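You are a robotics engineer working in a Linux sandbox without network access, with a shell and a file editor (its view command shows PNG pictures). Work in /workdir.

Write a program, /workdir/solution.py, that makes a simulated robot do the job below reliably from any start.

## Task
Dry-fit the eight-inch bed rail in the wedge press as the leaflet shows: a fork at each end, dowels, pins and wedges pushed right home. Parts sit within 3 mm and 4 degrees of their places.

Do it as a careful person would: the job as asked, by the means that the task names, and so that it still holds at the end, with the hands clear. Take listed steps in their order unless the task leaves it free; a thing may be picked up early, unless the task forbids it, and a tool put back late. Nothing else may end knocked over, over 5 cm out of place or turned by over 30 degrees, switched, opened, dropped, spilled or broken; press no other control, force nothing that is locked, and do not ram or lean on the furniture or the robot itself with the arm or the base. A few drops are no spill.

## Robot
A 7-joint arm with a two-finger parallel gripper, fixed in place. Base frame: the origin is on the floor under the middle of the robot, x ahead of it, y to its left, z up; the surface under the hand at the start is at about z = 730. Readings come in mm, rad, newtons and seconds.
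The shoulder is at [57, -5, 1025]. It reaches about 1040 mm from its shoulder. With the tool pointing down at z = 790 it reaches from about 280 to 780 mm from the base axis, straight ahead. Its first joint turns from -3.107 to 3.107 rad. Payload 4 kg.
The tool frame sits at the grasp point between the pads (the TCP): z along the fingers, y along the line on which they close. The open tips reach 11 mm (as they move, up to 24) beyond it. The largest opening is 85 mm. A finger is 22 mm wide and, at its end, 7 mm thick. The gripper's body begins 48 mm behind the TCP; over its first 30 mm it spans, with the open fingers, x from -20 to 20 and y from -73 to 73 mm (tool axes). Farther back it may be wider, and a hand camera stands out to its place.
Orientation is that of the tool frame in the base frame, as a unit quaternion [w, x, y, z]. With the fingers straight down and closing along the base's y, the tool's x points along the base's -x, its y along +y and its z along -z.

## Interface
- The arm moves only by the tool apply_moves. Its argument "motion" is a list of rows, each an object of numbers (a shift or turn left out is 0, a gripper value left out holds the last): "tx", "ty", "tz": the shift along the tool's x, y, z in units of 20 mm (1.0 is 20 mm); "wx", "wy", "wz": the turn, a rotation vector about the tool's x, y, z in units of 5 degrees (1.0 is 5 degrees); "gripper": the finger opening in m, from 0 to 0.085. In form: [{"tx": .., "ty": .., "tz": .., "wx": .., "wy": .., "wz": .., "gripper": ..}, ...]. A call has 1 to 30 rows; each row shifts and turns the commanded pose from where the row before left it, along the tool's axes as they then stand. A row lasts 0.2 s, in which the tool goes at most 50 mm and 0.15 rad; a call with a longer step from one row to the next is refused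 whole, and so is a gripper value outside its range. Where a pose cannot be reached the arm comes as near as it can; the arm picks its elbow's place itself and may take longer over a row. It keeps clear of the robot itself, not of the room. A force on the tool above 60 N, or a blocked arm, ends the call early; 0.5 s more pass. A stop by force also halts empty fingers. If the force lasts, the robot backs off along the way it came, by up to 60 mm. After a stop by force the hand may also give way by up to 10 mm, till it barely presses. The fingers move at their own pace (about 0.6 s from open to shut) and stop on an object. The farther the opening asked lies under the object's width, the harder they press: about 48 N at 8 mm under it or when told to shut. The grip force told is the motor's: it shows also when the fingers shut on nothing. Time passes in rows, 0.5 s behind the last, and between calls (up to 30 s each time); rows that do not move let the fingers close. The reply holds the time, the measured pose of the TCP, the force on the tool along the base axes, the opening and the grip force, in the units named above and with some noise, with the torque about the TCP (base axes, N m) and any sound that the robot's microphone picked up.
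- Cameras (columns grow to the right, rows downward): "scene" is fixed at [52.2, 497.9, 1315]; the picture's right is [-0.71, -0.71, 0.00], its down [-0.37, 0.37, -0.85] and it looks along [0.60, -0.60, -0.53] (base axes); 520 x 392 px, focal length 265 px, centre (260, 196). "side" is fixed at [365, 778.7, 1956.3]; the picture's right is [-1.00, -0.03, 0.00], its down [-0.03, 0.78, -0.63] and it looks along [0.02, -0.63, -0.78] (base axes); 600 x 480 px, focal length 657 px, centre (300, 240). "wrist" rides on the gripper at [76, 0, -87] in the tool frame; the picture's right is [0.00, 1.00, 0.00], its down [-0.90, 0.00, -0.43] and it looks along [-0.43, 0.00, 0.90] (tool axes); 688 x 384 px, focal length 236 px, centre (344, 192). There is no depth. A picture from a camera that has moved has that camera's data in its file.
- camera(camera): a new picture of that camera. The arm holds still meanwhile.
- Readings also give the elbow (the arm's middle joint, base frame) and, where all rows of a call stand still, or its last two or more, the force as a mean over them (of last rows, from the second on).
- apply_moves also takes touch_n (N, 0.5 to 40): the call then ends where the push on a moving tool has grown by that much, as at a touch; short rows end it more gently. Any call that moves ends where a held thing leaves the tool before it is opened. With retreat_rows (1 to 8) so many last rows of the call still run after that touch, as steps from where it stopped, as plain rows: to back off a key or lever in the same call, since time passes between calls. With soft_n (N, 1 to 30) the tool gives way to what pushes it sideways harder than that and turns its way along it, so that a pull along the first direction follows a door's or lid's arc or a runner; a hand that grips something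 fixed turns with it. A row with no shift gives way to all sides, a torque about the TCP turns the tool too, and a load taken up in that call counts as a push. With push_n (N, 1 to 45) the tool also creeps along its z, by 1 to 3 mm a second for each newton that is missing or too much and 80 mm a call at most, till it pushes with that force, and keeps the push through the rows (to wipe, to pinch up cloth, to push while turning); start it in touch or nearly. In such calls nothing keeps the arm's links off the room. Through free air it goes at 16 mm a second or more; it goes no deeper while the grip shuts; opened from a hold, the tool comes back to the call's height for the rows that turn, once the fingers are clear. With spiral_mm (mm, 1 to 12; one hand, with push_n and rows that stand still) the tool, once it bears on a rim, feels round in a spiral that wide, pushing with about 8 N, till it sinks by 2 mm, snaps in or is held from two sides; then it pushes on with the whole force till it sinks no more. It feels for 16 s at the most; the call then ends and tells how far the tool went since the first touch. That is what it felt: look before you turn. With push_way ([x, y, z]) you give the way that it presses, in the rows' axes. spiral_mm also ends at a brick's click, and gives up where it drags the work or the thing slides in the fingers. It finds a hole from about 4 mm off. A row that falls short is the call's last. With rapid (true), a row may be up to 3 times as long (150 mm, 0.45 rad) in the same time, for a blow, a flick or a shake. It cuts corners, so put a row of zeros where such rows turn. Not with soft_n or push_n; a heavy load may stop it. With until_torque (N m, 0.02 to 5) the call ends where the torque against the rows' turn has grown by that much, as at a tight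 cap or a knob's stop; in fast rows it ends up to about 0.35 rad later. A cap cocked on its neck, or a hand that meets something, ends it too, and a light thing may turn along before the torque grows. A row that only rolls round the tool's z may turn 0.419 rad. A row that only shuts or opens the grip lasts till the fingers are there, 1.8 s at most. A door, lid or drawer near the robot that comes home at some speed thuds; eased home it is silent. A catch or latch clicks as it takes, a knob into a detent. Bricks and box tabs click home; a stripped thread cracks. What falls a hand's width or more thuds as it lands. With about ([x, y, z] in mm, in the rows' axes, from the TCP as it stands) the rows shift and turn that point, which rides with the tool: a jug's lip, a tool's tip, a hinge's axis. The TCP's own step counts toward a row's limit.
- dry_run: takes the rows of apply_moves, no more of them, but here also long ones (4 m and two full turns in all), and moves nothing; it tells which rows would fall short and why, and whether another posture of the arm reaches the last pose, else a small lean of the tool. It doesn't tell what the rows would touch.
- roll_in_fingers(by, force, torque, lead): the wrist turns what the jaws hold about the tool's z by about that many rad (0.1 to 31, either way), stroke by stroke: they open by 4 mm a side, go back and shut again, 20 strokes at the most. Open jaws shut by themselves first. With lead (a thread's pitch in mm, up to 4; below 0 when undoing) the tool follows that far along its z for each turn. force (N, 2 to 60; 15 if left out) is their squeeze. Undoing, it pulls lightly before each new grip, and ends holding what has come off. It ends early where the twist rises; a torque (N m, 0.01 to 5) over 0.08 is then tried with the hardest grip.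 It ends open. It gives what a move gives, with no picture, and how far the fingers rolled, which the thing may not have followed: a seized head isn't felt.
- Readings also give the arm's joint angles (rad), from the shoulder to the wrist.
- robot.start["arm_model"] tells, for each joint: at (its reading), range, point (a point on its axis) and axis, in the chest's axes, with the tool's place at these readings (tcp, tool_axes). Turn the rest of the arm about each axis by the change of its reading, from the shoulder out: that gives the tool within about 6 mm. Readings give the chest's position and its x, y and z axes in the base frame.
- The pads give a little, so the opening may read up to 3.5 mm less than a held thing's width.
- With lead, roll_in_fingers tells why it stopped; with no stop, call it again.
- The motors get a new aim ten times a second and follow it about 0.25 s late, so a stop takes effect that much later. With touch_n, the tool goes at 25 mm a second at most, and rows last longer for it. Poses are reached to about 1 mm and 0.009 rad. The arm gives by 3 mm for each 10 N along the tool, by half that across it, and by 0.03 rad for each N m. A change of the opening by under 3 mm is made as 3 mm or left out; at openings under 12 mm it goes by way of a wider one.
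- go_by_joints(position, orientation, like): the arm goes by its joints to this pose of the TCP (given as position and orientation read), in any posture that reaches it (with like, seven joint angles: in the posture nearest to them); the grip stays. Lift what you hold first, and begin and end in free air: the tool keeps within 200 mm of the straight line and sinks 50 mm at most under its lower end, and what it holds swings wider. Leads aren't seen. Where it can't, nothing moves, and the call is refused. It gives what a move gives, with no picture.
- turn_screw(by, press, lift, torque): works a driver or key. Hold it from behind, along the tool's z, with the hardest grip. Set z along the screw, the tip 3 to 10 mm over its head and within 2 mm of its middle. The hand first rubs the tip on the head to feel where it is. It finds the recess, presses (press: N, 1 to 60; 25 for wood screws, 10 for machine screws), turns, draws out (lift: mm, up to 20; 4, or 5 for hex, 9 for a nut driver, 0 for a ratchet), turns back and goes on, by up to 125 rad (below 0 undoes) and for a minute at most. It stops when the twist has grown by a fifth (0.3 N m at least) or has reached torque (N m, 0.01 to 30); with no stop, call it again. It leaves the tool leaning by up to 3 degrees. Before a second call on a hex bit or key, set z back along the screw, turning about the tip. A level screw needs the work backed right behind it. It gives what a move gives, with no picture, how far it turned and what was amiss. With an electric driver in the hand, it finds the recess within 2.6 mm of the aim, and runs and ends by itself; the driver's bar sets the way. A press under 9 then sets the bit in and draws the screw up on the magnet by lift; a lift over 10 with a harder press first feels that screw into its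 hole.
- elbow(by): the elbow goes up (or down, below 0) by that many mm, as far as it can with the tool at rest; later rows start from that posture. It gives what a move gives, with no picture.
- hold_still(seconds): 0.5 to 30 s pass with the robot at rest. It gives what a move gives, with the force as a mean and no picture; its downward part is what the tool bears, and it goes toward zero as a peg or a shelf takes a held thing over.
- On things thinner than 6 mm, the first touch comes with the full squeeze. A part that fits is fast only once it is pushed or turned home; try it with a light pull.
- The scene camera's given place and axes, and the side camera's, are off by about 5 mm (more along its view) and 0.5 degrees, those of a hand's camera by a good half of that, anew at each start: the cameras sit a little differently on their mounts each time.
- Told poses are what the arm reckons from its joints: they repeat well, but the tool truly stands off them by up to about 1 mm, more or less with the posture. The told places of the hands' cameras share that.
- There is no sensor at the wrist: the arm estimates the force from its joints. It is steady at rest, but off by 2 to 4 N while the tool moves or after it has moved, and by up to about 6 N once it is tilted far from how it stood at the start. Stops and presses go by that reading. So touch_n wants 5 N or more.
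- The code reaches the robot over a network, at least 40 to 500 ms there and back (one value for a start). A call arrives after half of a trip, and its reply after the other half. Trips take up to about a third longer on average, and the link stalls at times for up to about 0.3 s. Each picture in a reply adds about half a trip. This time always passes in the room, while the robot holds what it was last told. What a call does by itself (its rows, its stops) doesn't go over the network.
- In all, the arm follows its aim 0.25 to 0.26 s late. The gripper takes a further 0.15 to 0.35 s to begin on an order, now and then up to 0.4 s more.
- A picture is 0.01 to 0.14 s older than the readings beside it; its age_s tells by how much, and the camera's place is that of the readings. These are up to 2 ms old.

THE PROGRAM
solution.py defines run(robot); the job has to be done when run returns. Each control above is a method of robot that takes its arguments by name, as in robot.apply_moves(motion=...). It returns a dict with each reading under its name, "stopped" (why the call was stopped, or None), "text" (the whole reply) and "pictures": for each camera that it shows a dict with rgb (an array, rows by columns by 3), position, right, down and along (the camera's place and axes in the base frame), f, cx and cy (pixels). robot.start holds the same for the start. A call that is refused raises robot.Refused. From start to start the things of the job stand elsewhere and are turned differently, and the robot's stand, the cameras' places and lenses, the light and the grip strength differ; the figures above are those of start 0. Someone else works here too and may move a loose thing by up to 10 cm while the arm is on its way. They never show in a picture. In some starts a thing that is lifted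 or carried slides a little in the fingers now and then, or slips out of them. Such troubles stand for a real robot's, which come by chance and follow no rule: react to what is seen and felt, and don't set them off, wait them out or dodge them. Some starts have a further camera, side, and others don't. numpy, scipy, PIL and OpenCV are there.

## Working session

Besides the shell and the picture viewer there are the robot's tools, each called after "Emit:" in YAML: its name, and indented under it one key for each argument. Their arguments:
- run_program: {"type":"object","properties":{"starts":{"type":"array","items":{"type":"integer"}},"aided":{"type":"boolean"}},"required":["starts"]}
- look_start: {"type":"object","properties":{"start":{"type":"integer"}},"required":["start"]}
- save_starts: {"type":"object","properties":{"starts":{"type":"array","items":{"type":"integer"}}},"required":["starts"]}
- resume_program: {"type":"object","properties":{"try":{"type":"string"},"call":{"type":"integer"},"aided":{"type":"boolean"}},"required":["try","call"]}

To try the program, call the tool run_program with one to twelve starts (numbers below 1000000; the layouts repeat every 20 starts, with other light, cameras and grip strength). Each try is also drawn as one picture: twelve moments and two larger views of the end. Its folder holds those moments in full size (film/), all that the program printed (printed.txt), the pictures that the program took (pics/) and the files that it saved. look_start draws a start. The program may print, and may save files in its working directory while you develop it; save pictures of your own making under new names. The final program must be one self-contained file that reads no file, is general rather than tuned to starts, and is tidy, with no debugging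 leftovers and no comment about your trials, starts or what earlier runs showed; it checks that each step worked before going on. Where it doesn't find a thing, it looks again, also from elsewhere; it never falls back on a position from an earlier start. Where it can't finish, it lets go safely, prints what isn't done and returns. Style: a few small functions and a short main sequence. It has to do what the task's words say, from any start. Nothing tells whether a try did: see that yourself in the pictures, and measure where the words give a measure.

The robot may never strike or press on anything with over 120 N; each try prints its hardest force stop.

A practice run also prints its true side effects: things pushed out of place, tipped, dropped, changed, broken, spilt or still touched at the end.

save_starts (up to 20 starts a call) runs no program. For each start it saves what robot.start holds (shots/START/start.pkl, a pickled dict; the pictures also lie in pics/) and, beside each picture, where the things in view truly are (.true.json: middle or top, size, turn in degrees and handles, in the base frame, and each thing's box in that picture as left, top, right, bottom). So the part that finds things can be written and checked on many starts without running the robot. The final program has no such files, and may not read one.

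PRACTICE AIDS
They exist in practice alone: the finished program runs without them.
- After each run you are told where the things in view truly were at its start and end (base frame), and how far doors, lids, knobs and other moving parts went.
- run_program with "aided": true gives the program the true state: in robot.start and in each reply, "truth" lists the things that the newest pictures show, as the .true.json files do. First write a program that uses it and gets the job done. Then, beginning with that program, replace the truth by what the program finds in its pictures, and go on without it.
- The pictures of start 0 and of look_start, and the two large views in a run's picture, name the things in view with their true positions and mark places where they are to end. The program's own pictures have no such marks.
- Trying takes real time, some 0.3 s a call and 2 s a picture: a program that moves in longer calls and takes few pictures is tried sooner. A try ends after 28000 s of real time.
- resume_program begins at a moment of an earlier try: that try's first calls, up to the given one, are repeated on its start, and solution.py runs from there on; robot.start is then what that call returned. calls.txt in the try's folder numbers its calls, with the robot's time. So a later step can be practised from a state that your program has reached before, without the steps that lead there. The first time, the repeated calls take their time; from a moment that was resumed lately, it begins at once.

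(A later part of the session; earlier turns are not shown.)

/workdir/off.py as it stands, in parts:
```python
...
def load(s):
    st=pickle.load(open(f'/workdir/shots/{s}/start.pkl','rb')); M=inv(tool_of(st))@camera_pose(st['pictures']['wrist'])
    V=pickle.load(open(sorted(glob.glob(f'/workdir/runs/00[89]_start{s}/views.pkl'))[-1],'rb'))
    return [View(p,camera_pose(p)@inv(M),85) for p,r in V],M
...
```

```bash
cd /workdir && ls runs/040_start101 | head -30; for s in 101 103 105 108; do echo "#### $s"; grep -nE "^==|DROP|GAVE|PARK|TROUBLE|find|Stopped" runs/040_start$s/log.txt | cut -c1-220 | tail -60; done
```

```text
calls.txt
film
film.png
log.txt
look_0003.pkl
look_0007.pkl
look_0011.pkl
look_0016.pkl
look_0018.pkl
look_0021.pkl
look_0024.pkl
look_0026.pkl
look_0029.pkl
look_0032.pkl
look_0035.pkl
look_0038.pkl
look_0042.pkl
look_0045.pkl
look_0050.pkl
look_0054.pkl
look_0057.pkl
look_0060.pkl
look_0066.pkl
look_0068.pkl
look_0070.pkl
look_0072.pkl
look_0079.pkl
look_0085.pkl
look_0088.pkl
look_0091.pkl
#### 101
959:  find 1325 pin 0.73 0.43 [-331.97   31.76   30.36] [-0.44 -0.    0.9 ]
960:  find 1325 pin 0.57 0.27 [-331.5    30.67   20.73] [-0.26  0.    0.97]
961:  find 1325 pin 0.73 0.43 [-331.97   31.75   30.34] [-0.44 -0.01  0.9 ]
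962:  find 1325 pin 0.69 0.39 [-331.68   31.11   25.78] [-0.35  0.01  0.94]
963:  find 1325 pin 0.6 0.3 [-334.18   31.74   28.15] [-0.41 -0.    0.91]
964:  find truth [(array([-223., -112.,   11.]), 141), (array([-332.,   32.,   30.]), 26)]
965:  PARK pin [-444.87   70.02   10.63] [-0. -0.  1.]
1013:  find 1393 pin 0.62 0.49 [-470.81   70.08    8.86] [ 0.08 -0.    1.  ]
1014:  find 1393 pin 0.58 0.42 [-470.79   68.31    8.88] [0.08 0.   1.  ]
1015:  find 1393 pin 0.58 0.45 [-470.65   69.7     7.64] [ 0.08 -0.    1.  ]
1016:  find 1393 pin 0.57 0.42 [-470.62   69.62    7.51] [0.08 0.   1.  ]
1017:  find 1393 pin 0.54 0.39 [-470.61   69.55    7.41] [ 0.08 -0.    1.  ]
1018:  find truth [(array([-223., -112.,   11.]), 141), (array([-471.,   69.,   10.]), 10)]
1045:== 13 call 1426 t=2570.1 cpu=332
1046:  PARK wedge [-84.96 164.96   0.01] [0. 0. 1.]
1053:  TROUBLE 1439 the wedge is not where it was 38.0
1074:  find 1481 wedge 0.88 0.58 [-40.47 149.07  10.28] [-0. -0.  1.]
1075:  find 1481 wedge 0.88 0.58 [-40.47 149.07  10.29] [-0. -0.  1.]
1076:  find 1481 wedge 0.88 0.58 [-40.47 149.07  10.29] [-0. -0.  1.]
1077:  find 1481 wedge 0.8 0 [-38.6  148.41   2.87] [ 0.14  0.1  -0.99]
1078:  find truth [(array([-41., 149.,  10.]), 0)]
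1090:  DROP 1500 wedge [123.93  24.76 353.75]
1091:  TROUBLE 1500 dropped 0.0
1106:  find 1533 wedge 0.89 0.82 [ 39.82 113.94   5.18] [ 0.21 -0.   -0.98]
1107:  find 1533 wedge 0.72 0.65 [ 42.99 114.35  13.91] [ 0. -0.  1.]
1108:  find 1533 wedge 0.72 0.65 [ 42.99 114.35  13.91] [ 0. -0.  1.]
1109:  find 1533 wedge 0.54 0 [ 40.   120.44   3.18] [ 0.13  0.98 -0.17]
1110:  find 1533 wedge 0.42 0 [ 44.7  109.76  15.15] [-0.15 -0.97  0.18]
1111:  find truth [(array([ 39., 113.,   6.]), 168)]
1112:  PARK wedge [  40.07 -129.95   23.97] [-1.  0.  0.]
1166:  find 1609 wedge 0.88 0.86 [  31.37 -129.94   45.62] [-1. -0. -0.]
1167:  find 1609 wedge 0.88 0.86 [  31.37 -129.94   45.61] [-1. -0. -0.]
1168:  find 1609 wedge 0.89 0.87 [  31.37 -129.94   45.59] [-1. -0. -0.]
1169:  find 1609 wedge 0.36 0.33 [  42.25 -129.75   44.93] [-1.  0. -0.]
1170:  find 1609 wedge 0.37 0.34 [  42.26 -129.75   44.88] [-1.  0. -0.]
1171:  find truth [(array([  31., -130.,   45.]), 90)]
1172:  PARK wedge [-191.15 -170.      0.06] [0. 0. 1.]
1225:  find 1680 wedge 0.88 0.76 [-170.37 -170.46   10.18] [0. 0. 1.]
1226:  find 1680 wedge 0.88 0.76 [-170.38 -170.46   10.18] [0. 0. 1.]
1227:  find 1680 wedge 0.75 0.61 [-172.6  -170.39    3.16] [ 0.21 -0.   -0.98]
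1228:  find 1680 wedge 0.75 0.6 [-172.58 -170.38    3.17] [ 0.21 -0.   -0.98]
1229:  find 1680 wedge 0.41 0 [-171.8  -173.08    2.07] [ 0.11 -0.99 -0.  ]
1230:  find truth [(array([-172., -171.,   11.]), 0)]
1255:== 14 call 1720 t=3099.0 cpu=379
1256:  PARK wedge [ 65.04 135.04   0.08] [ 0. -0.  1.]
1293:  find 1785 wedge 0.84 0.68 [ 87.24 141.96   9.92] [ 0. -0.  1.]
1294:  find 1785 wedge 0.84 0.69 [ 87.24 141.96   9.93] [ 0. -0.  1.]
1295:  find 1785 wedge 0.77 0 [ 85.02 142.02   3.07] [ 0.15  0.11 -0.98]
1296:  find 1785 wedge 0.68 0.53 [ 85.19 140.96   3.04] [ 0.21  0.   -0.98]
1297:  find 1785 wedge 0.56 0 [ 89.14 135.53   1.2 ] [ 0.1  -0.98 -0.19]
1298:  find truth [(array([ 86., 141.,   9.]), 0)]
1311:  DROP 1801 wedge [ 88.   142.94  54.1 ]
1312:  TROUBLE 1801 dropped 0.0
1341:  find 1846 wedge 0.83 0.66 [ 97.65 147.62   9.97] [0. 0. 1.]
1342:  find 1846 wedge 0.83 0.65 [ 97.65 147.62   9.98] [0. 0. 1.]
1343:  find 1846 wedge 0.83 0.66 [ 97.64 147.62   9.97] [0. 0. 1.]
1344:  find 1846 wedge 0.77 0 [ 95.33 147.75   3.08] [ 0.15  0.12 -0.98]
1345:  find 1846 wedge 0.77 0 [ 95.34 147.72   3.06] [ 0.15  0.11 -0.98]
1346:  find truth [(array([ 97., 147.,   9.]), 0)]
1371:== 15 call 1883 t=3376.7 cpu=400
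#### 103
15:== 0 call 44 t=64.6 cpu=32
35:== 1 call 78 t=142.7 cpu=35
58:== 2 call 117 t=199.1 cpu=41
87:== 3 call 166 t=266.1 cpu=48
114:== 4 call 210 t=322.3 cpu=51
143:== 5 call 256 t=381.0 cpu=54
164:== 6 call 294 t=434.1 cpu=59
193:== 7 call 340 t=491.5 cpu=62
219:== 8 call 379 t=549.1 cpu=66
233:== 9 call 409 t=598.5 cpu=69
249:== 10 call 438 t=645.5 cpu=71
265:== 11 call 467 t=685.5 cpu=73
273:  DROP 484 pin [-279.16   21.57  151.87]
274:  TROUBLE 484 dropped 0.0
299:  find 525 pin 0.56 0.4 [-338.59   91.27   11.14] [-0.  0.  1.]
300:  find 525 pin 0.55 0.39 [-338.6    91.28   11.08] [ 0. -0.  1.]
301:  find 525 pin 0.55 0.39 [-338.61   91.27   11.16] [-0. -0.  1.]
302:  find 525 pin 0.53 0.37 [-337.54   91.61    7.3 ] [ 0.08 -0.    1.  ]
303:  find 525 pin 0.47 0.31 [-342.61   84.11   10.07] [0. 0. 1.]
320:  find 550 pin 0.33 0.26 [-319.3   103.61    8.52] [ 0.08 -0.    1.  ]
336:  find 573 pin 0.71 0.5 [-339.9    90.32   17.89] [-0.16  0.01  0.99]
337:  find 573 pin 0.71 0.5 [-339.9    90.33   17.81] [-0.16  0.01  0.99]
338:  find 573 pin 0.59 0.44 [-338.53   91.16   10.97] [-0. -0.  1.]
339:  find 573 pin 0.59 0.41 [-341.77   87.08   22.6 ] [-0.27  0.    0.96]
340:  find 573 pin 0.57 0.39 [-340.61   89.35   24.73] [-0.3  -0.01  0.95]
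341:  find truth [(array([-339.,   89.,   17.]), 11)]
342:  PARK pin [-444.91  110.01   10.73] [ 0. -0.  1.]
375:  find 633 pin 0.67 0.66 [-470.53  110.83    9.5 ] [0.08 0.   1.  ]
376:  find 633 pin 0.66 0.65 [-470.52  110.82    9.44] [0.08 0.   1.  ]
377:  find 633 pin 0.66 0.66 [-470.52  110.82    9.46] [ 0.08 -0.    1.  ]
378:  find 633 pin 0.67 0.66 [-470.51  110.82    9.4 ] [ 0.08 -0.    1.  ]
379:  find 633 pin 0.66 0.66 [-470.52  110.83    9.46] [ 0.08 -0.    1.  ]
380:  find truth [(array([-470.,  110.,    8.]), 10)]
403:== 12 call 666 t=1023.6 cpu=117
419:== 13 call 697 t=1070.7 cpu=119
427:  DROP 714 wedge [176.51  72.82 353.39]
428:  TROUBLE 714 dropped 0.0
457:  find 760 wedge 0.91 0.74 [326.47  75.67   9.48] [ 0. -0.  1.]
458:  find 760 wedge 0.91 0.74 [326.47  75.67   9.48] [ 0. -0.  1.]
459:  find 760 wedge 0.91 0.74 [326.48  75.67   9.48] [ 0. -0.  1.]
460:  find truth [(array([327.,  75.,  10.]), 0)]
486:== 14 call 802 t=1240.4 cpu=129
487:  PARK wedge [-184.96  164.96   -0.03] [-0. -0.  1.]
511:  find 865 wedge 0.86 0.75 [-170.18  149.32    9.8 ] [0. 0. 1.]
512:  find 865 wedge 0.86 0.75 [-170.18  149.32    9.8 ] [0. 0. 1.]
513:  find 865 wedge 0.86 0.75 [-170.18  149.32    9.8 ] [0. 0. 1.]
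514:  find 865 wedge 0.73 0 [-172.03  151.25    2.5 ] [ 0.21 -0.   -0.98]
515:  find truth [(array([-170.,  150.,   10.]), 0)]
524:  DROP 881 wedge [-169.69  149.15  142.98]
525:  TROUBLE 881 dropped 0.0
540:  find 923 wedge 0.88 0.82 [-150.18  128.61    9.62] [-0.  0.  1.]
541:  find 923 wedge 0.88 0.82 [-150.18  128.61    9.62] [-0.  0.  1.]
542:  find 923 wedge 0.88 0.82 [-150.18  128.61    9.63] [-0.  0.  1.]
543:  find 923 wedge 0.76 0.69 [-151.54  130.21    2.86] [ 0.21 -0.   -0.98]
544:  find 923 wedge 0.57 0 [-146.65  133.9     0.48] [ 0.09  0.97 -0.24]
545:  find truth [(array([-150.,  128.,   10.]), 0)]
563:== 15 call 954 t=1485.3 cpu=149
#### 105
372:  find 670 pin 0.2 -0.0 [ 24.36 118.34   6.31] [0.08 0.   1.  ]
373:  find 670 pin 0.19 0 [ 22.94 118.47   3.82] [-0. -0.  1.]
457:  find 824 pin 0.2 0.11 [-98.13  -7.07 261.93] [ 0. -0.  1.]
479:  find 865 pin 0.2 0.05 [244.55 111.14  26.81] [ 0. -0.  1.]
480:  find 865 pin 0.2 0.06 [244.53 111.12  26.75] [ 0. -0.  1.]
487:  find 885 pin 0.12 0.06 [171.41 100.56  20.55] [0.08 0.   1.  ]
490:  find truth [(array([-215.,  244., -721.]), 110)]
491:GAVE UP 885 the pin is not found
492:== stuck11 call 885 t=1420.8 cpu=169
516:== 13 call 918 t=1470.8 cpu=172
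528:  DROP 935 wedge [255.72  59.74 283.39]
529:  TROUBLE 935 dropped 0.0
558:  find 975 wedge 0.93 0.82 [256.44  83.84   5.41] [ 0.21  0.   -0.98]
559:  find 975 wedge 0.93 0.82 [256.44  83.84   5.42] [ 0.21  0.   -0.98]
560:  find 975 wedge 0.76 0.65 [254.17  85.03  13.26] [ 0. -0.  1.]
561:  find 975 wedge 0.76 0.65 [254.17  85.04  13.26] [ 0. -0.  1.]
562:  find 975 wedge 0.76 0.65 [254.18  85.04  13.23] [ 0. -0.  1.]
563:  find truth [(array([256.,  83.,   6.]), 168)]
564:  PARK wedge [316.85  16.85  19.66] [ 0.21  0.   -0.98]
614:  find 1045 wedge 0.84 0.72 [330.59  29.98   5.28] [ 0.21  0.   -0.98]
615:  find 1045 wedge 0.84 0.72 [330.59  29.98   5.28] [ 0.21  0.   -0.98]
616:  find 1045 wedge 0.64 0.54 [332.83  32.21  14.12] [0. 0. 1.]
617:  find 1045 wedge 0.64 0.54 [332.83  32.22  14.12] [0. 0. 1.]
618:  find 1045 wedge 0.64 0.54 [332.83  32.22  14.12] [0. 0. 1.]
619:  find truth [(array([330.,  30.,   6.]), 168)]
620:  PARK wedge [170.01 150.01  24.01] [-1. -0. -0.]
660:  find 1107 wedge 0.99 0.98 [179.38 149.81  45.24] [-1. -0. -0.]
661:  find 1107 wedge 0.99 0.98 [179.38 149.81  45.24] [-1. -0. -0.]
662:  find 1107 wedge 0.99 0.98 [179.38 149.81  45.24] [-1. -0. -0.]
663:  find truth [(array([179., 149.,  45.]), 90)]
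664:  PARK wedge [ 115.04 -184.96    0.01] [ 0. -0.  1.]
711:  find 1181 wedge 0.97 0.96 [ 130.07 -170.29    9.51] [0. 0. 1.]
712:  find 1181 wedge 0.97 0.96 [ 130.07 -170.29    9.51] [0. 0. 1.]
713:  find 1181 wedge 0.97 0.96 [ 130.07 -170.29    9.51] [0. 0. 1.]
714:  find 1181 wedge 0.84 0 [ 128.45 -171.87    2.  ] [ 0.21  0.   -0.98]
715:  find 1181 wedge 0.84 0 [ 128.44 -171.87    2.  ] [ 0.21  0.   -0.98]
716:  find truth [(array([ 129., -171.,   10.]), 0)]
744:== 14 call 1224 t=1968.8 cpu=220
755:  DROP 1241 wedge [-35.63 130.07 143.6 ]
756:  TROUBLE 1241 dropped 0.0
781:  find 1283 wedge 0.87 0.72 [-28.96 200.78   5.31] [ 0.21 -0.   -0.98]
782:  find 1283 wedge 0.87 0.72 [-28.96 200.78   5.31] [ 0.21 -0.   -0.98]
783:  find 1283 wedge 0.66 0.51 [-25.93 200.32  13.89] [0. 0. 1.]
784:  find 1283 wedge 0.66 0.51 [-25.93 200.32  13.88] [0. 0. 1.]
785:  find 1283 wedge 0.49 0 [-27.56 205.57   6.24] [0. 0. 1.]
786:  find truth [(array([-30., 201.,   6.]), 168)]
787:  PARK wedge [ -9.99 110.01  23.99] [-1.  0.  0.]
827:  find 1352 wedge 0.93 0.8 [-19.21 110.26  45.54] [-1.  0.  0.]
828:  find 1352 wedge 0.93 0.8 [-19.21 110.26  45.55] [-1.  0.  0.]
829:  find 1352 wedge 0.93 0.8 [-19.21 110.26  45.54] [-1.  0.  0.]
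830:  find 1352 wedge 0.37 0.22 [-16.23 110.98  44.16] [-1.  0. -0.]
831:  find truth [(array([-20., 110.,  45.]), 90)]
832:  PARK wedge [ 115.04 -184.96    0.01] [ 0. -0.  1.]
873:  find 1417 wedge 0.97 0.95 [ 129.17 -169.91    9.61] [0. 0. 1.]
874:  find 1417 wedge 0.97 0.95 [ 129.17 -169.9     9.61] [0. 0. 1.]
875:  find 1417 wedge 0.97 0.95 [ 129.17 -169.91    9.61] [0. 0. 1.]
876:  find 1417 wedge 0.83 0 [ 127.49 -171.52    2.02] [ 0.21  0.   -0.98]
877:  find 1417 wedge 0.83 0 [ 127.49 -171.53    2.  ] [ 0.21  0.   -0.98]
878:  find truth [(array([ 128., -171.,   10.]), 0)]
902:== 15 call 1455 t=2360.7 cpu=270
#### 108
166:== 7 call 314 t=451.5 cpu=61
188:== 8 call 352 t=506.8 cpu=63
202:== 9 call 383 t=556.3 cpu=67
218:== 10 call 412 t=602.2 cpu=69
234:== 11 call 441 t=640.6 cpu=71
241:  DROP 458 pin [-278.6    21.5    97.79]
242:  TROUBLE 458 dropped 0.0
259:  find 497 pin 0.64 0.5 [-340.92   73.37    9.13] [ 0.08 -0.    1.  ]
260:  find 497 pin 0.66 0.52 [-341.07   73.15    9.5 ] [0.08 0.   1.  ]
261:  find 497 pin 0.56 0.39 [-339.98   75.02    8.01] [0.08 0.   1.  ]
262:  find 497 pin 0.56 0.4 [-339.98   75.      7.98] [ 0.08 -0.    1.  ]
263:  find 497 pin 0.44 0 [-340.14   77.42   13.48] [-0. -0.  1.]
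264:  find truth [(array([-340.,   76.,    9.]), 175)]
265:  PARK pin [-444.9   149.99   10.7 ] [0. 0. 1.]
296:  find 556 pin 0.7 0.56 [-469.93  154.57    8.6 ] [ 0.08 -0.    1.  ]
297:  find 556 pin 0.54 0.41 [-469.51  152.58    6.99] [ 0.08 -0.    1.  ]
298:  find 556 pin 0.69 0.56 [-469.92  154.56    8.56] [ 0.08 -0.    1.  ]
299:  find 556 pin 0.69 0.56 [-469.92  154.57    8.57] [ 0.08 -0.    1.  ]
300:  find 556 pin 0.69 0.56 [-469.92  154.57    8.57] [ 0.08 -0.    1.  ]
301:  find truth [(array([-471.,  155.,    9.]), 153), (array([-333.,   50.,   23.]), 99)]
325:== 12 call 590 t=866.1 cpu=92
331:  TROUBLE 598 the pin is not where it was 36.1
352:  find 638 pin 0.72 0 [-328.69  118.33    4.58] [ 0.24 -0.01  0.97]
353:  find 638 pin 0.72 0 [-328.74  118.31    4.54] [ 0.24 -0.01  0.97]
354:  find 638 pin 0.72 0 [-328.75  118.33    4.59] [0.24 0.   0.97]
355:  find 638 pin 0.73 0 [-328.77  118.39    4.73] [0.24 0.   0.97]
356:  find 638 pin 0.72 0 [-328.73  118.29    4.5 ] [0.24 0.01 0.97]
373:  find 664 pin 0.63 0.37 [-330.87   47.93   20.52] [-0.22 -0.01  0.98]
374:  find 664 pin 0.71 0.42 [-332.19   47.88   21.59] [-0.23  0.01  0.97]
375:  find 664 pin 0.63 0.37 [-330.89   47.95   20.77] [-0.22  0.01  0.97]
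376:  find 664 pin 0.6 0.4 [-332.95   48.     19.46] [-0.17 -0.    0.99]
386:  find 684 pin 0.7 0.43 [-332.09   48.01   21.13] [-0.24 -0.01  0.97]
387:  find 684 pin 0.68 0.4 [-331.52   48.06   22.92] [-0.28  0.    0.96]
388:  find 684 pin 0.66 0.4 [-332.69   48.19   22.67] [-0.29 -0.    0.96]
389:  find 684 pin 0.71 0.44 [-332.09   47.99   21.02] [-0.24 -0.    0.97]
390:  find 684 pin 0.66 0.37 [-331.86   48.12   22.61] [-0.29  0.    0.96]
391:  find truth [(array([-333.,   50.,   23.]), 99)]
415:== 13 call 721 t=1086.6 cpu=122
425:  DROP 739 wedge [200.85  68.5  351.99]
426:  TROUBLE 739 dropped 0.0
437:  find 775 wedge 1.0 0.91 [264.92  67.76   9.61] [-0.  0.  1.]
438:  find 775 wedge 1.0 0.9 [264.92  67.76   9.6 ] [-0.  0.  1.]
439:  find 775 wedge 1.0 0.91 [264.92  67.76   9.61] [-0.  0.  1.]
440:  find 775 wedge 0.85 0 [263.27  68.99   2.65] [ 0.21  0.   -0.98]
441:  find 775 wedge 0.85 0 [263.26  68.99   2.62] [ 0.21  0.   -0.98]
442:  find truth [(array([263.,  68.,  10.]), 0)]
443:  PARK wedge [351.15  30.     0.  ] [0. 0. 1.]
473:  find 846 wedge 0.9 0.82 [329.97  29.01   9.71] [-0. -0.  1.]
474:  find 846 wedge 0.9 0.82 [329.97  29.01   9.71] [-0. -0.  1.]
475:  find 846 wedge 0.9 0.82 [329.97  29.01   9.71] [-0. -0.  1.]
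476:  find 846 wedge 0.78 0 [331.53  28.28   2.  ] [ 0.13  0.09 -0.99]
477:  find 846 wedge 0.5 0 [331.18  23.19   1.01] [ 0.08  0.96 -0.27]
478:  find truth [(array([329.,  29.,  10.]), 0)]
500:== 14 call 882 t=1340.2 cpu=142
508:  DROP 901 wedge [-56.49 129.42 292.31]
509:  TROUBLE 901 dropped 0.0
604:  find 1085 wedge 0.13 0 [-66.82 -77.33   3.43] [-0.14 -0.23  0.96]
644:  find truth [(array([-118.,  641., -676.]), 90)]
645:GAVE UP 1147 the wedge is not found
646:== stuck14 call 1147 t=1825.0 cpu=213
```

```bash
cd /workdir && grep -nE "^==|DROP|GAVE|PARK|TROUBLE|find truth|Stopped|hold|shut|TEXT|SLID" runs/040_start101/log.txt | grep -v snap | cut -c1-220 | head -120
```

```text
17:== 0 call 45 t=73.8 cpu=33
18:  hold wide board 1.3 [-45.08  -0.12   0.17] 34
21:  shut 19.6 70.6 [ 0.8 -1.6  0. ]
37:== 1 call 79 t=155.9 cpu=36
38:  hold dowel 29.9 [-105.05  -20.21   -0.02] 24
45:  shut 9.6 69.3 [-0.1 -1.5 -0.4]
62:== 2 call 119 t=216.9 cpu=41
63:  hold dowel 27.9 [-165.08  -20.08   -0.2 ] 24
70:  shut 9.6 69.6 [ 1.3 -2.   1.1]
87:== 3 call 161 t=280.7 cpu=47
88:  hold dowel 9.6 [-15.05  -0.02   0.21] 24
91:  shut 9.6 69.7 [ 0.  -0.4  1. ]
116:== 4 call 207 t=342.6 cpu=50
117:  hold dowel 9.0 [-75.05  -0.19   0.08] 24
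124:  shut 9.6 69.3 [ 0.4 -0.9  1.5]
147:== 5 call 255 t=407.8 cpu=53
148:  hold dowel 12.7 [-135.05   -0.17   -0.12] 24
151:  shut 9.6 69.6 [ 1.  -1.1  0.4]
174:== 6 call 300 t=470.9 cpu=57
175:  hold dowel 12.9 [-45.05  -0.12   0.17] 24
178:  shut 9.6 69.5 [ 0.9 -0.4  0.3]
201:== 7 call 344 t=533.1 cpu=61
202:  hold narrow board 37.8 [86.25 30.21 -0.02] 34
205:  shut 19.6 69.8 [-0.5 -1.9 -0.2]
223:== 8 call 382 t=599.1 cpu=66
224:  hold fork 1.2 [-132.53   -0.17   -0.12] 60
227:  shut 46.0 69.8 [ 1.6 -1.5  1.1]
239:== 9 call 412 t=649.9 cpu=69
240:  hold fork 1.4 [-158.62   -0.13   -0.17] 60
247:  shut 46.0 68.7 [2.  0.1 0.3]
257:== 10 call 443 t=701.0 cpu=71
258:  hold batten 8.6 [54.24 -9.81  0.09] 46
263:  shut 32.0 69.2 [0.4 0.4 1.7]
275:== 11 call 475 t=753.0 cpu=74
276:  hold pin 16.5 [-43.79  -0.12   0.17] 36
279:  shut 21.6 69.7 [ 1.5 -1.5  1.4]
282:  TEXT 490 mean force: [1.62, -0.73, -0.68] | joints allow a turn about the tool's z of: [4.363, -2.618] | heard: thud [-1.24  0.34  0.18  1.32 -0.08  1.51  0.64]
283:  DROP 492 pin [-225.75    6.7   344.94]
284:  TROUBLE 492 dropped 0.0
304:  find truth [(array([-225.,  -40.,   12.]), 3)]
305:  PARK pin [-152.22 -152.23   10.61] [-0.  0.  1.]
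306:  hold pin 28.5 [-45.6   0.   15. ] 22
309:  shut 9.6 69.4 [ 1.4 -0.7  0.2]
312:  TEXT 543 joints allow a turn about the tool's z of: [4.014, -3.142] | stopped in row 5: the held thing left the tool; the commanded pose is now the measured one [-1.33  0.86 -0.17  1.21 -0.02  1.14  0.42]
313:  TROUBLE 543 the arm was stopped on its way: stopped in row 5: the held thing left the tool; the commanded pose is now the measured one 0.0
331:  find truth [(array([-233.,  -67.,   10.]), 43)]
332:  PARK pin [-152.22 -152.23   10.61] [-0.  0.  1.]
333:  hold pin 22.5 [-138.11   -4.8    -0.  ] 22
338:  shut 10.0 70.0 [ 2.  -1.3  0.5]
343:  TROUBLE 602 the pin met something on its way 9.6
387:  find truth [(array([-233.,  -67.,   11.]), 45), (array([-332.,   32.,   30.]), 26)]
388:  PARK pin [-187.72 -187.73   10.79] [ 0. -0.  1.]
389:  hold pin 17.9 [41.94 30.    0.  ] 22
397:  shut 22.4 0.1 [ 0.9 -1.6 -0.8]
398:  TROUBLE 675 the pin is not where it was 22.4
567:  find truth [(array([-234.,  -76.,   11.]), 44), (array([-332.,   32.,   30.]), 26)]
568:  hold pin 62.7 [-106.54    0.    -15.  ] 36
575:  shut 36.0 1.1 [ 1.4 -1.4  9.9]
576:  TROUBLE 899 the pin is not where it was 35.6
662:  find truth [(array([-234.,  -76.,   11.]), 44), (array([-332.,   32.,   30.]), 26)]
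663:  PARK pin [-152.22 -152.23   10.61] [-0.  0.  1.]
664:  hold pin 27.8 [67.19  0.01 15.  ] 34
675:  TROUBLE 1017 the pin is not where it was 34.1
765:  find truth [(array([-234.,  -76.,   11.]), 44), (array([-332.,   32.,   30.]), 26)]
766:  PARK pin [-187.72 -152.23   10.71] [0. 0. 1.]
767:  hold pin 35.3 [61.3  29.29 15.69] 34
776:  TROUBLE 1133 the pin is not where it was 34.1
778:GAVE UP 1133 the pin doesn't go home
779:== stuck11 call 1133 t=2030.7 cpu=266
780:  hold pin 16.6 [-45.29  -0.12 -14.83] 36
787:  TROUBLE 1141 the pin is not where it was 36.8
964:  find truth [(array([-223., -112.,   11.]), 141), (array([-332.,   32.,   30.]), 26)]
965:  PARK pin [-444.87   70.02   10.63] [-0. -0.  1.]
966:  hold pin 13.6 [-45.56  -3.9    0.29] 34
975:  shut 21.6 69.2 [ 1.7 -1.7  1.6]
1018:  find truth [(array([-223., -112.,   11.]), 141), (array([-471.,   69.,   10.]), 10)]
1019:  hold pin 34.1 [-137.27   -4.8     0.  ] 36
1026:  shut 21.6 69.3 [ 1.3 -2.2  1.5]
1045:== 13 call 1426 t=2570.1 cpu=332
1046:  PARK wedge [-84.96 164.96   0.01] [0. 0. 1.]
1047:  hold wedge 8.1 [-204.51    0.07   -0.2 ] 38
1052:  shut 0.0 55.5 [ 3.4 -2.6  1.2]
1053:  TROUBLE 1439 the wedge is not where it was 38.0
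1078:  find truth [(array([-41., 149.,  10.]), 0)]
1079:  hold wedge 2.2 [48.49 -0.   -0.  ] 46
1084:  shut 32.0 69.6 [ 1.1 -1.   2.3]
1089:  TEXT 1498 mean force: [1.06, -1.57, 1.19] | joints allow a turn about the tool's z of: [4.363, -2.618] | heard: thud [-0.72  0.3  -0.42  1.34  0.12  1.52  1.12]
1090:  DROP 1500 wedge [123.93  24.76 353.75]
1091:  TROUBLE 1500 dropped 0.0
1111:  find truth [(array([ 39., 113.,   6.]), 168)]
1112:  PARK wedge [  40.07 -129.95   23.97] [-1.  0.  0.]
1113:  hold wedge 56.6 [ 51.13 -42.    -0.  ] 29.6
1118:  shut 17.9 69.8 [0.8 0.1 4.1]
1171:  find truth [(array([  31., -130.,   45.]), 90)]
1172:  PARK wedge [-191.15 -170.      0.06] [0. 0. 1.]
1173:  hold wedge 39.4 [-134.04  -30.     -0.  ] 44
1180:  shut 32.0 70.1 [ 0.2 -2.1 -0.5]
1185:  SLID 1622 wedge 4.5
1230:  find truth [(array([-172., -171.,   11.]), 0)]
1231:  hold wedge 2.6 [45.34 -0.   -0.  ] 46
1238:  shut 32.0 70.2 [ 0.3 -1.7  1.2]
1255:== 14 call 1720 t=3099.0 cpu=379
1256:  PARK wedge [ 65.04 135.04   0.08] [ 0. -0.  1.]
1257:  hold wedge 7.7 [124.68   0.15  -0.14] 38
1262:  shut 25.6 70.0 [ 0.8 -2.2  1.1]
1298:  find truth [(array([ 86., 141.,   9.]), 0)]
1299:  hold wedge 2.2 [-107.48    0.     -0.  ] 46
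1306:  shut 32.0 69.3 [ 0.7 -0.6  1.6]
1311:  DROP 1801 wedge [ 88.   142.94  54.1 ]
1312:  TROUBLE 1801 dropped 0.0
1346:  find truth [(array([ 97., 147.,   9.]), 0)]
1347:  hold wedge 3.0 [72.84 -0.   -0.  ] 46
1352:  shut 32.0 69.9 [ 1.6 -1.5  0.4]
1357:  SLID 1862 wedge 2.6
1371:== 15 call 1883 t=3376.7 cpu=400
```

View /workdir/runs/040_start101/film.png

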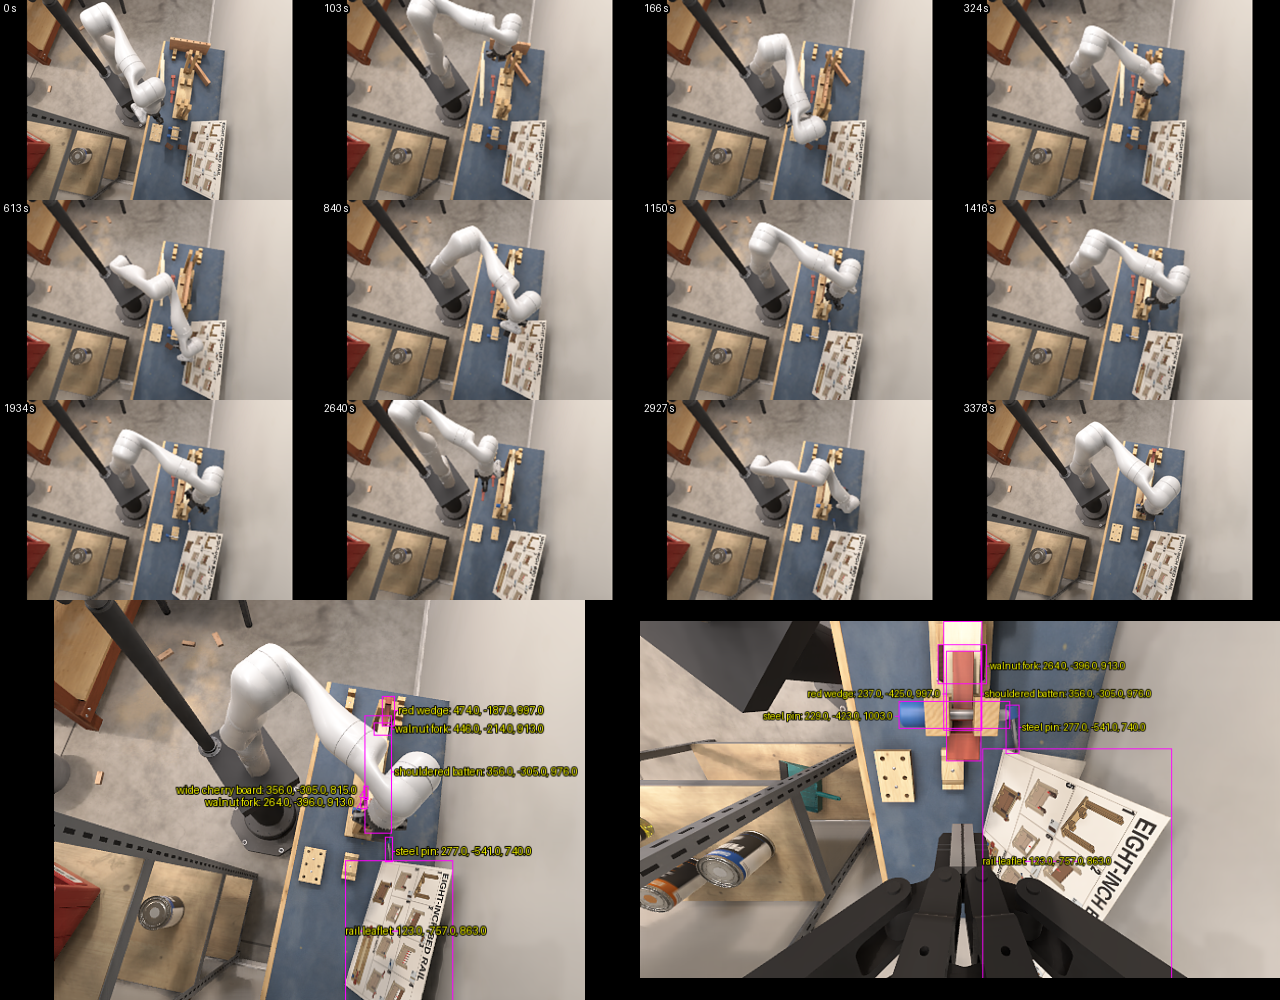

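```bash
cd /workdir && sed -n '284,400p' runs/040_start101/log.txt | grep -v "flat" | cut -c1-250; cat pp.py; ls runs/040_start101/pics | sed -n '100,140p' | tr '\n' ' '
```

```text
  TROUBLE 492 dropped 0.0
Trying again: dropped.
   TRUE off 498 pin [120.16  32.21 -13.26] -136.0 3 [729.0, 753.0]
   TRUE off 501 pin [120.16  32.21 -13.26] -136.0 3 [729.0, 753.0]
   TRUE off 504 pin [120.16  32.21 -13.26] -136.0 3 [729.0, 753.0]
  ELBOW 504 50.70340440930567 [-1.14, 0.564, 0.494, 1.087, -0.258, 1.548, -0.503]
   -> 9.172059412163215 [-1.323, 0.543, 0.138, 1.077, -0.073, 1.525, -0.632]
   TRUE off 508 pin [120.16  32.21 -13.26] -136.0 3 [729.0, 753.0]
  ELBOW 515 53.48269660679407 [-1.417, 0.422, -0.457, 1.257, 0.185, 1.503, 2.089]
   -> 19.5453927949986 [-1.222, 0.389, -0.136, 1.269, 0.056, 1.487, 2.196]
  ELBOW 522 67.34723260124659 [-1.012, 0.642, 0.553, 1.201, -0.325, 1.381, -0.497]
   -> 44.52865789603529 [-1.098, 0.623, 0.386, 1.196, -0.225, 1.361, -0.569]
  ELBOW 524 53.55236561320823 [-1.044, 0.529, 0.531, 1.091, -0.26, 1.578, -1.084]
   -> 12.425676038594123 [-1.236, 0.508, 0.162, 1.075, -0.079, 1.562, -1.215]
  find 528 pin 0.6 0.51 [-225.92  -41.24   12.32] [-0. -0.  1.]
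  find 528 pin 0.6 0.51 [-225.92  -41.24   12.32] [-0. -0.  1.]
  find 528 pin 0.6 0.51 [-225.91  -41.24   12.28] [-0.  0.  1.]
  find 528 pin 0.52 0.4 [-222.98  -41.41   12.14] [-0. -0.  1.]
  find 528 pin 0.5 0.39 [-229.03  -39.71    7.33] [ 0.08 -0.    1.  ]
  find truth [(array([-225.,  -40.,   12.]), 3)]
  PARK pin [-152.22 -152.23   10.61] [-0.  0.  1.]
  hold pin 28.5 [-45.6   0.   15. ] 22
   sees 534 pin 0.61 [-0.37 -2.03 -0.54  0.    0.09 -0.34]
   sees 536 pin 0.67 [ 0.02  0.65  0.13 -0.    0.01 -0.03]
  shut 9.6 69.4 [ 1.4 -0.7  0.2]
   true held 542 pin [-1.08 -0.24 -0.24] tilt 3
   grip 542 pin 0.1 [ 0.   -0.12 -0.01 -0.    0.   -0.01] 9.6
  TEXT 543 joints allow a turn about the tool's z of: [4.014, -3.142] | stopped in row 5: the held thing left the tool; the commanded pose is now the measured one [-1.33  0.86 -0.17  1.21 -0.02  1.14  0.42]
  TROUBLE 543 the arm was stopped on its way: stopped in row 5: the held thing left the tool; the commanded pose is now the measured one 0.0
Trying again: the arm was stopped on its way: stopped in row 5: the held thing left the tool; the commanded pose is now the measured one.
  ELBOW 548 59.69300719389416 [-1.332, 0.562, -0.489, 1.012, 0.253, 1.618, 1.885]
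   -> 40.92054992049898 [-1.25, 0.541, -0.316, 1.014, 0.161, 1.609, 1.944]
   TRUE off 551 pin [133.16   7.21 -15.26] 126.0 43 [719.0, 758.0]
   TRUE off 555 pin [133.16   7.21 -15.26] 126.0 43 [719.0, 758.0]
   TRUE off 558 pin [133.16   7.21 -15.26] 126.0 43 [719.0, 758.0]
   TRUE off 561 pin [133.16   7.21 -15.26] 126.0 43 [719.0, 758.0]
  ELBOW 561 70.32002409091648 [-0.922, 0.538, 0.653, 1.171, -0.316, 1.524, -2.018]
   -> 43.74841882003831 [-1.038, 0.513, 0.429, 1.161, -0.206, 1.506, -2.101]
  ELBOW 567 61.34357605349533 [-1.417, 0.503, -0.501, 1.152, 0.237, 1.543, 1.848]
   -> 41.785450624758454 [-1.328, 0.48, -0.335, 1.157, 0.155, 1.531, 1.908]
  ELBOW 580 69.76817921433283 [-0.972, 0.515, 0.67, 1.154, -0.311, 1.567, -1.798]
   -> 45.08732049482783 [-1.08, 0.492, 0.466, 1.141, -0.213, 1.553, -1.871]
  find 583 pin 0.62 0.53 [-233.51  -67.17    7.18] [0.08 0.   1.  ]
  find 583 pin 0.61 0.53 [-233.5   -67.17    7.23] [0.08 0.   1.  ]
  find 583 pin 0.61 0.52 [-233.52  -67.23    7.27] [0.08 0.   1.  ]
  find truth [(array([-233.,  -67.,   10.]), 43)]
  PARK pin [-152.22 -152.23   10.61] [-0.  0.  1.]
  hold pin 22.5 [-138.11   -4.8    -0.  ] 22
  ELBOW 584 51.61315823929478 [-1.051, 0.473, 0.522, 1.185, -0.229, 1.541, -2.063]
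   -> 51.61315823929478 [-1.051, 0.473, 0.522, 1.185, -0.229, 1.541, -2.063]
   sees 589 pin 0.5 [ 0.84  0.21 -0.07 -0.08 -0.   -0.97]
   sees 591 pin 0.68 [ 0.31 -0.02 -0.01  0.03 -0.    0.38]
  shut 10.0 70.0 [ 2.  -1.3  0.5]
   true held 597 pin [ 1.08 -0.17 -1.16] tilt 43
   grip 597 pin 0.1 [-0.   -0.11  0.01 -0.    0.    0.02] 9.6
   true held 601 pin [ 0.3  -0.96 -2.06] tilt 46
   grip 601 pin 0.4 [-0.    0.36 -0.01  0.    0.   -0.02] 9.6
  TROUBLE 602 the pin met something on its way 9.6
Trying again: the pin met something on its way.
   true held 606 pin [ 0.85 -0.8  -1.12] tilt 46
   TRUE off 606 pin [-6.84  7.21  4.74] -140.0 26 [728.0, 791.0]
   grip 606 pin 0.1 [ 0.    0.01  0.09  0.   -0.    0.  ] 9.6
   true held 608 pin [ 0.4  -0.32 -1.18] tilt 46
   TRUE off 608 pin [-6.84  7.21  4.74] -140.0 26 [728.0, 791.0]
   grip 608 pin 0.0 [-0.   -0.03 -0.01 -0.    0.   -0.  ] 9.6
  mouth [ 0.85 -1.03 -0.61 -0.31 -0.15  0.05]
  in pin [0. 0. 0.] [-0.82 -0.49  3.9  -0.26  0.46 -0.42] [ 1.9 -0.4  0.8] stopped in row 1: th
  press 4.5/4 True [-0.3   0.33 -4.48 -0.14  0.13 -0.17] [ 1.49  0.66 -3.84]
  press 3.5/8 True [ 0.02 -0.39 -3.5   0.26  0.4   0.07] [ 0.1   2.13 -7.94]
  press 2.3/10 True [ 0.27 -0.26 -2.32  0.5   0.37 -0.2 ] [ -0.63   1.67 -10.29]
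  press 1.5/14 True [ 0.45 -0.69 -1.53  0.35  0.19  0.32] [ -1.76   2.92 -13.6 ]
  ELBOW 624 51.56811715808565 [-1.361, 0.473, -0.426, 1.143, 0.194, 1.564, 1.986]
   -> 18.00609250063901 [-1.189, 0.443, -0.117, 1.152, 0.054, 1.552, 2.091]
   TRUE off 627 pin [133.16   7.21 -14.26] 129.0 45 [722.0, 757.0]
   TRUE off 627 pin [-6.84  7.21  4.74] -140.0 26 [728.0, 791.0]
   TRUE off 630 pin [133.16   7.21 -14.26] 129.0 45 [722.0, 757.0]
   TRUE off 630 pin [-6.84  7.21  4.74] -140.0 26 [728.0, 791.0]
   TRUE off 633 pin [133.16   7.21 -14.26] 129.0 45 [722.0, 757.0]
   TRUE off 633 pin [-6.84  7.21  4.74] -140.0 26 [728.0, 791.0]
  ELBOW 634 77.75489579023417 [-0.99, 0.614, 0.714, 1.061, -0.387, 1.585, -1.328]
   -> 61.904125931880884 [-1.051, 0.599, 0.581, 1.047, -0.314, 1.576, -1.375]
   TRUE off 637 pin [133.16   7.21 -14.26] 129.0 45 [722.0, 757.0]
   TRUE off 637 pin [-6.84  7.21  4.74] -140.0 26 [728.0, 791.0]
  ELBOW 637 82.6629524150465 [-0.915, 0.513, 0.756, 1.241, -0.344, 1.515, -1.97]
   -> 64.95361087102303 [-0.986, 0.49, 0.618, 1.236, -0.278, 1.499, -2.023]
   TRUE off 645 pin [-6.84  7.21  4.74] -140.0 26 [728.0, 791.0]
  ELBOW 645 50.503751947253 [-1.361, 0.483, -0.401, 1.159, 0.183, 1.534, 2.115]
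   -> 4.325950972818005 [-1.127, 0.45, 0.012, 1.171, -0.005, 1.522, 2.258]
   TRUE off 650 pin [-6.84  7.21  4.74] -140.0 26 [728.0, 791.0]
  ELBOW 651 54.989369414968586 [-1.005, 0.674, 0.473, 1.11, -0.291, 1.417, 0.302]
   -> 32.23718325481982 [-1.089, 0.66, 0.302, 1.105, -0.185, 1.401, 0.234]
  ELBOW 653 59.108822862096595 [-1.03, 0.681, 0.508, 1.108, -0.314, 1.424, -0.538]
   -> 32.09216405391794 [-1.129, 0.661, 0.302, 1.101, -0.187, 1.403, -0.621]
   TRUE off 656 pin [-6.84  7.21  4.74] -140.0 26 [728.0, 791.0]
  ELBOW 658 65.0529468161913 [-0.99, 0.508, 0.639, 1.155, -0.297, 1.564, -1.81]
   -> 39.311766514223486 [-1.11, 0.485, 0.412, 1.145, -0.188, 1.546, -1.89]
   TRUE off 661 pin [-6.84  7.21  4.74] -140.0 26 [728.0, 791.0]
  find 661 pin 0.59 0.5 [-233.51  -66.86    9.85] [0. 0. 1.]
  find 661 pin 0.58 0.49 [-233.51  -66.84    9.81] [ 0. -0.  1.]
  find 661 pin 0.58 0.49 [-233.52  -66.83    9.84] [0. 0. 1.]
  find truth [(array([-233.,  -67.,   11.]), 45), (array([-332.,   32.,   30.]), 26)]
  PARK pin [-187.72 -187.73   10.79] [ 0. -0.  1.]
  hold pin 17.9 [41.94 30.    0.  ] 22
   TRUE off 669 pin [-6.84  7.21  4.74] -140.0 26 [728.0, 791.0]
   sees 669 pin 0.67 [ 0.38 -0.23 -0.   -0.   -0.   -0.11]
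  ELBOW 669 53.7021235964151 [-1.639, 0.977, -0.342, 0.946, -0.157, 1.536, 2.157]
   -> 29.21670286039038 [-1.571, 0.955, -0.164, 0.953, -0.29, 1.553, 2.236]
   TRUE off 672 pin [ 2.15 -4.13  0.99] 136.0 45 [722.0, 757.0]
   TRUE off 672 pin [-6.84  7.21  4.74] -140.0 26 [728.0, 791.0]
   sees 672 pin 0.47 [-0.87  0.23  0.01  0.   -0.    1.18]
  shut 22.4 0.1 [ 0.9 -1.6 -0.8]
  TROUBLE 675 the pin is not where it was 22.4
Trying again: the pin is not where it was.
   TRUE off 680 pin [139.16   0.21 -14.26] 147.0 44 [722.0, 757.0]
import sys,cv2,numpy as np
run,scale,cols=sys.argv[1],float(sys.argv[2]),int(sys.argv[3]); ims=[]
for n in sys.argv[4:]:
    im=cv2.imread(f'runs/{run}/pics/{int(n):03d}_wrist.png'); im=cv2.resize(im,None,fx=scale,fy=scale,interpolation=cv2.INTER_AREA if scale<1 else cv2.INTER_CUBIC)
    cv2.putText(im,n,(5,20),0,0.7,(0,255,255),2); ims.append(im)
while len(ims)%cols: ims.append(ims[0]*0)
cv2.imwrite('v/t.png',np.vstack([np.hstack(ims[i:i+cols]) for i in range(0,len(ims),cols)]))
1118_wrist.png 1123_wrist.json 1123_wrist.png 112_wrist.json 112_wrist.png 1131_wrist.json 1131_wrist.png 1135_wrist.json 1135_wrist.png 1138_wrist.json 1138_wrist.png 1141_wrist.json 1141_wrist.png 1151_wrist.json 1151_wrist.png 1156_wrist.json 1156_wrist.png 115_wrist.json 115_wrist.png 1161_wrist.json 1161_wrist.png 1167_wrist.json 1167_wrist.png 1175_wrist.json 1175_wrist.png 1179_wrist.json 1179_wrist.png 1182_wrist.json 1182_wrist.png 1187_wrist.json 1187_wrist.png 1197_wrist.json 1197_wrist.png 1199_wrist.json 1199_wrist.png 1206_wrist.json 1206_wrist.png 1208_wrist.json 1208_wrist.png 1214_wrist.json 1214_wrist.png 
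```

```bash
cd /workdir && python pp.py 040_start101 0.9 2 498 542 597 601 606 672 && sed -n '598,604p;673,676p' runs/040_start101/calls.txt | cut -c1-300
```

```text
[ WARN:0@0.038] global loadsave.cpp:275 findDecoder imread_('runs/040_start101/pics/542_wrist.png'): can't open/read file: check file path/integrity
Traceback (most recent call last):
  File "/workdir/pp.py", line 4, in <module>
    im=cv2.imread(f'runs/{run}/pics/{int(n):03d}_wrist.png'); im=cv2.resize(im,None,fx=scale,fy=scale,interpolation=cv2.INTER_AREA if scale<1 else cv2.INTER_CUBIC)
                                                                 ~~~~~~~~~~^^^^^^^^^^^^^^^^^^^^^^^^^^^^^^^^^^^^^^^^^^^^^^^^^^^^^^^^^^^^^^^^^^^^^^^^^^^^^^^^^^^^^^^^
cv2.error: OpenCV(4.12.0) /io/opencv/modules/imgproc/src/resize.cpp:4208: error: (-215:Assertion failed) !ssize.empty() in function 'resize'
```

View /workdir/v/t.png

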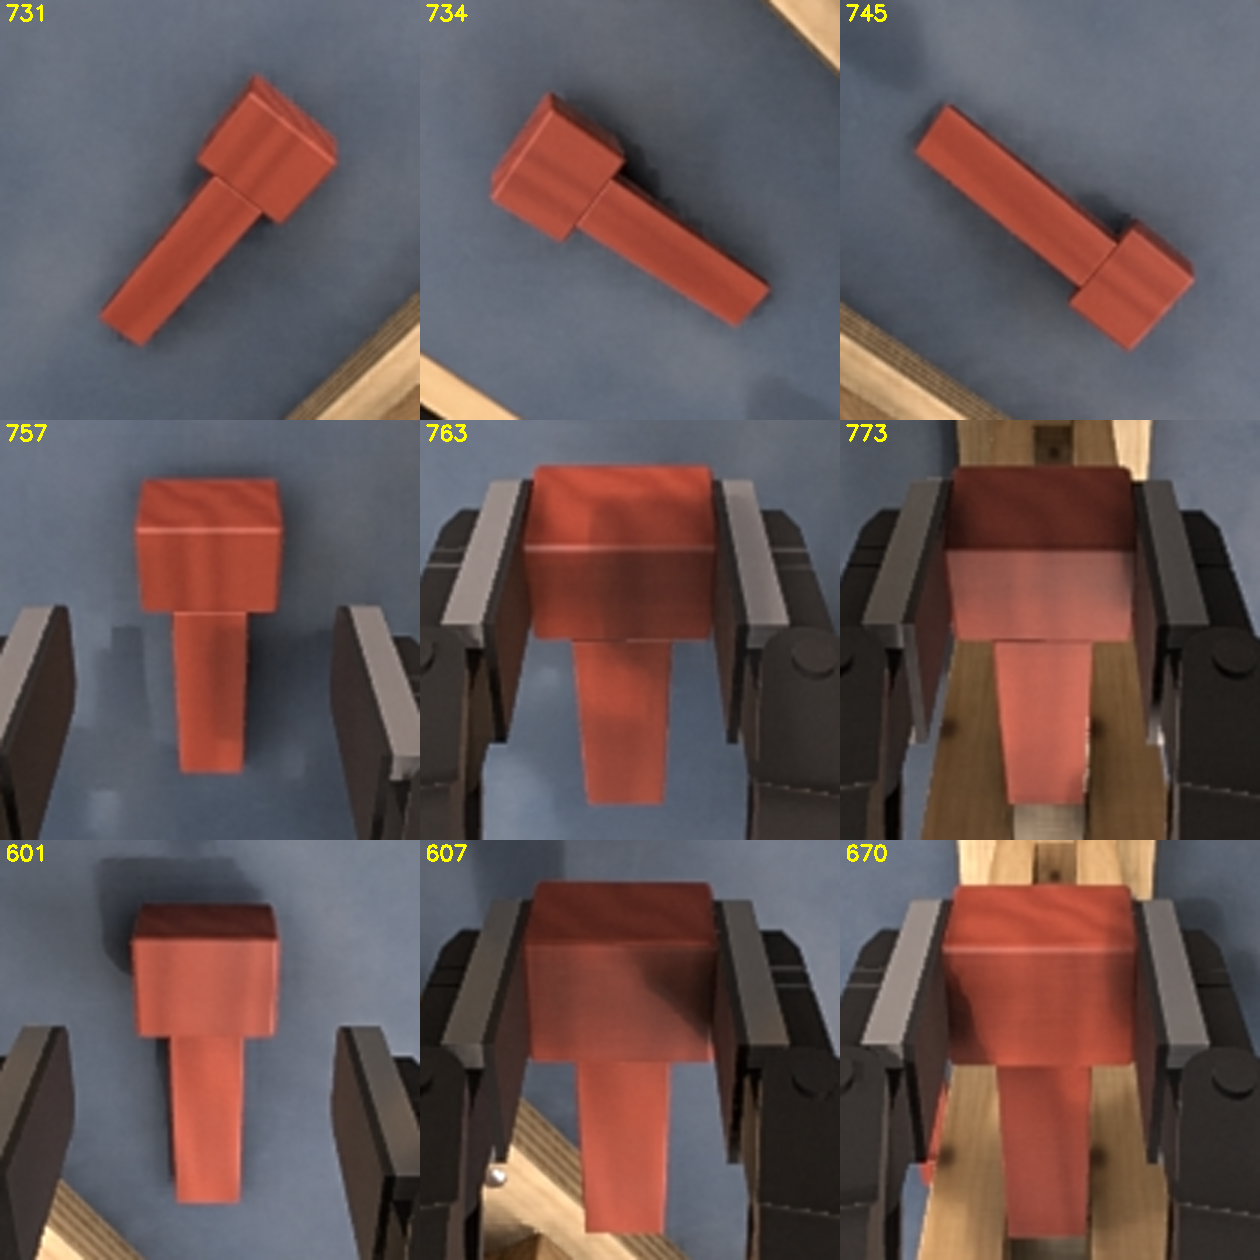

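```bash
cd /workdir && cat > pl.py <<'E'
import sys,cv2,numpy as np,pickle
run,scale,cols=sys.argv[1],float(sys.argv[2]),int(sys.argv[3]); ims=[]
for n in sys.argv[4:]:
    im=pickle.load(open(f'runs/{run}/look_{int(n):04d}.pkl','rb'))[0]['rgb'][...,::-1].copy(); im=cv2.resize(im,None,fx=scale,fy=scale,interpolation=cv2.INTER_AREA if scale<1 else cv2.INTER_CUBIC)
    cv2.putText(im,n,(5,20),0,0.7,(0,255,255),2); ims.append(im)
while len(ims)%cols: ims.append(ims[0]*0)
cv2.imwrite('v/t.png',np.vstack([np.hstack(ims[i:i+cols]) for i in range(0,len(ims),cols)]))
E
python pl.py 040_start101 0.95 2 498 542 597 601 606 672 && sed -n '598,604p;673,676p' runs/040_start101/calls.txt | cut -c1-300
```

```text
598 970.6 s apply_moves
599 973.1 s apply_moves
600 974.9 s apply_moves
601 975.1 s camera
602 977.1 s apply_moves
603 980.2 s apply_moves
604 982.6 s apply_moves
673 1105.6 s apply_moves
674 1106.6 s apply_moves
675 1107.7 s apply_moves
676 1111.1 s apply_moves
```

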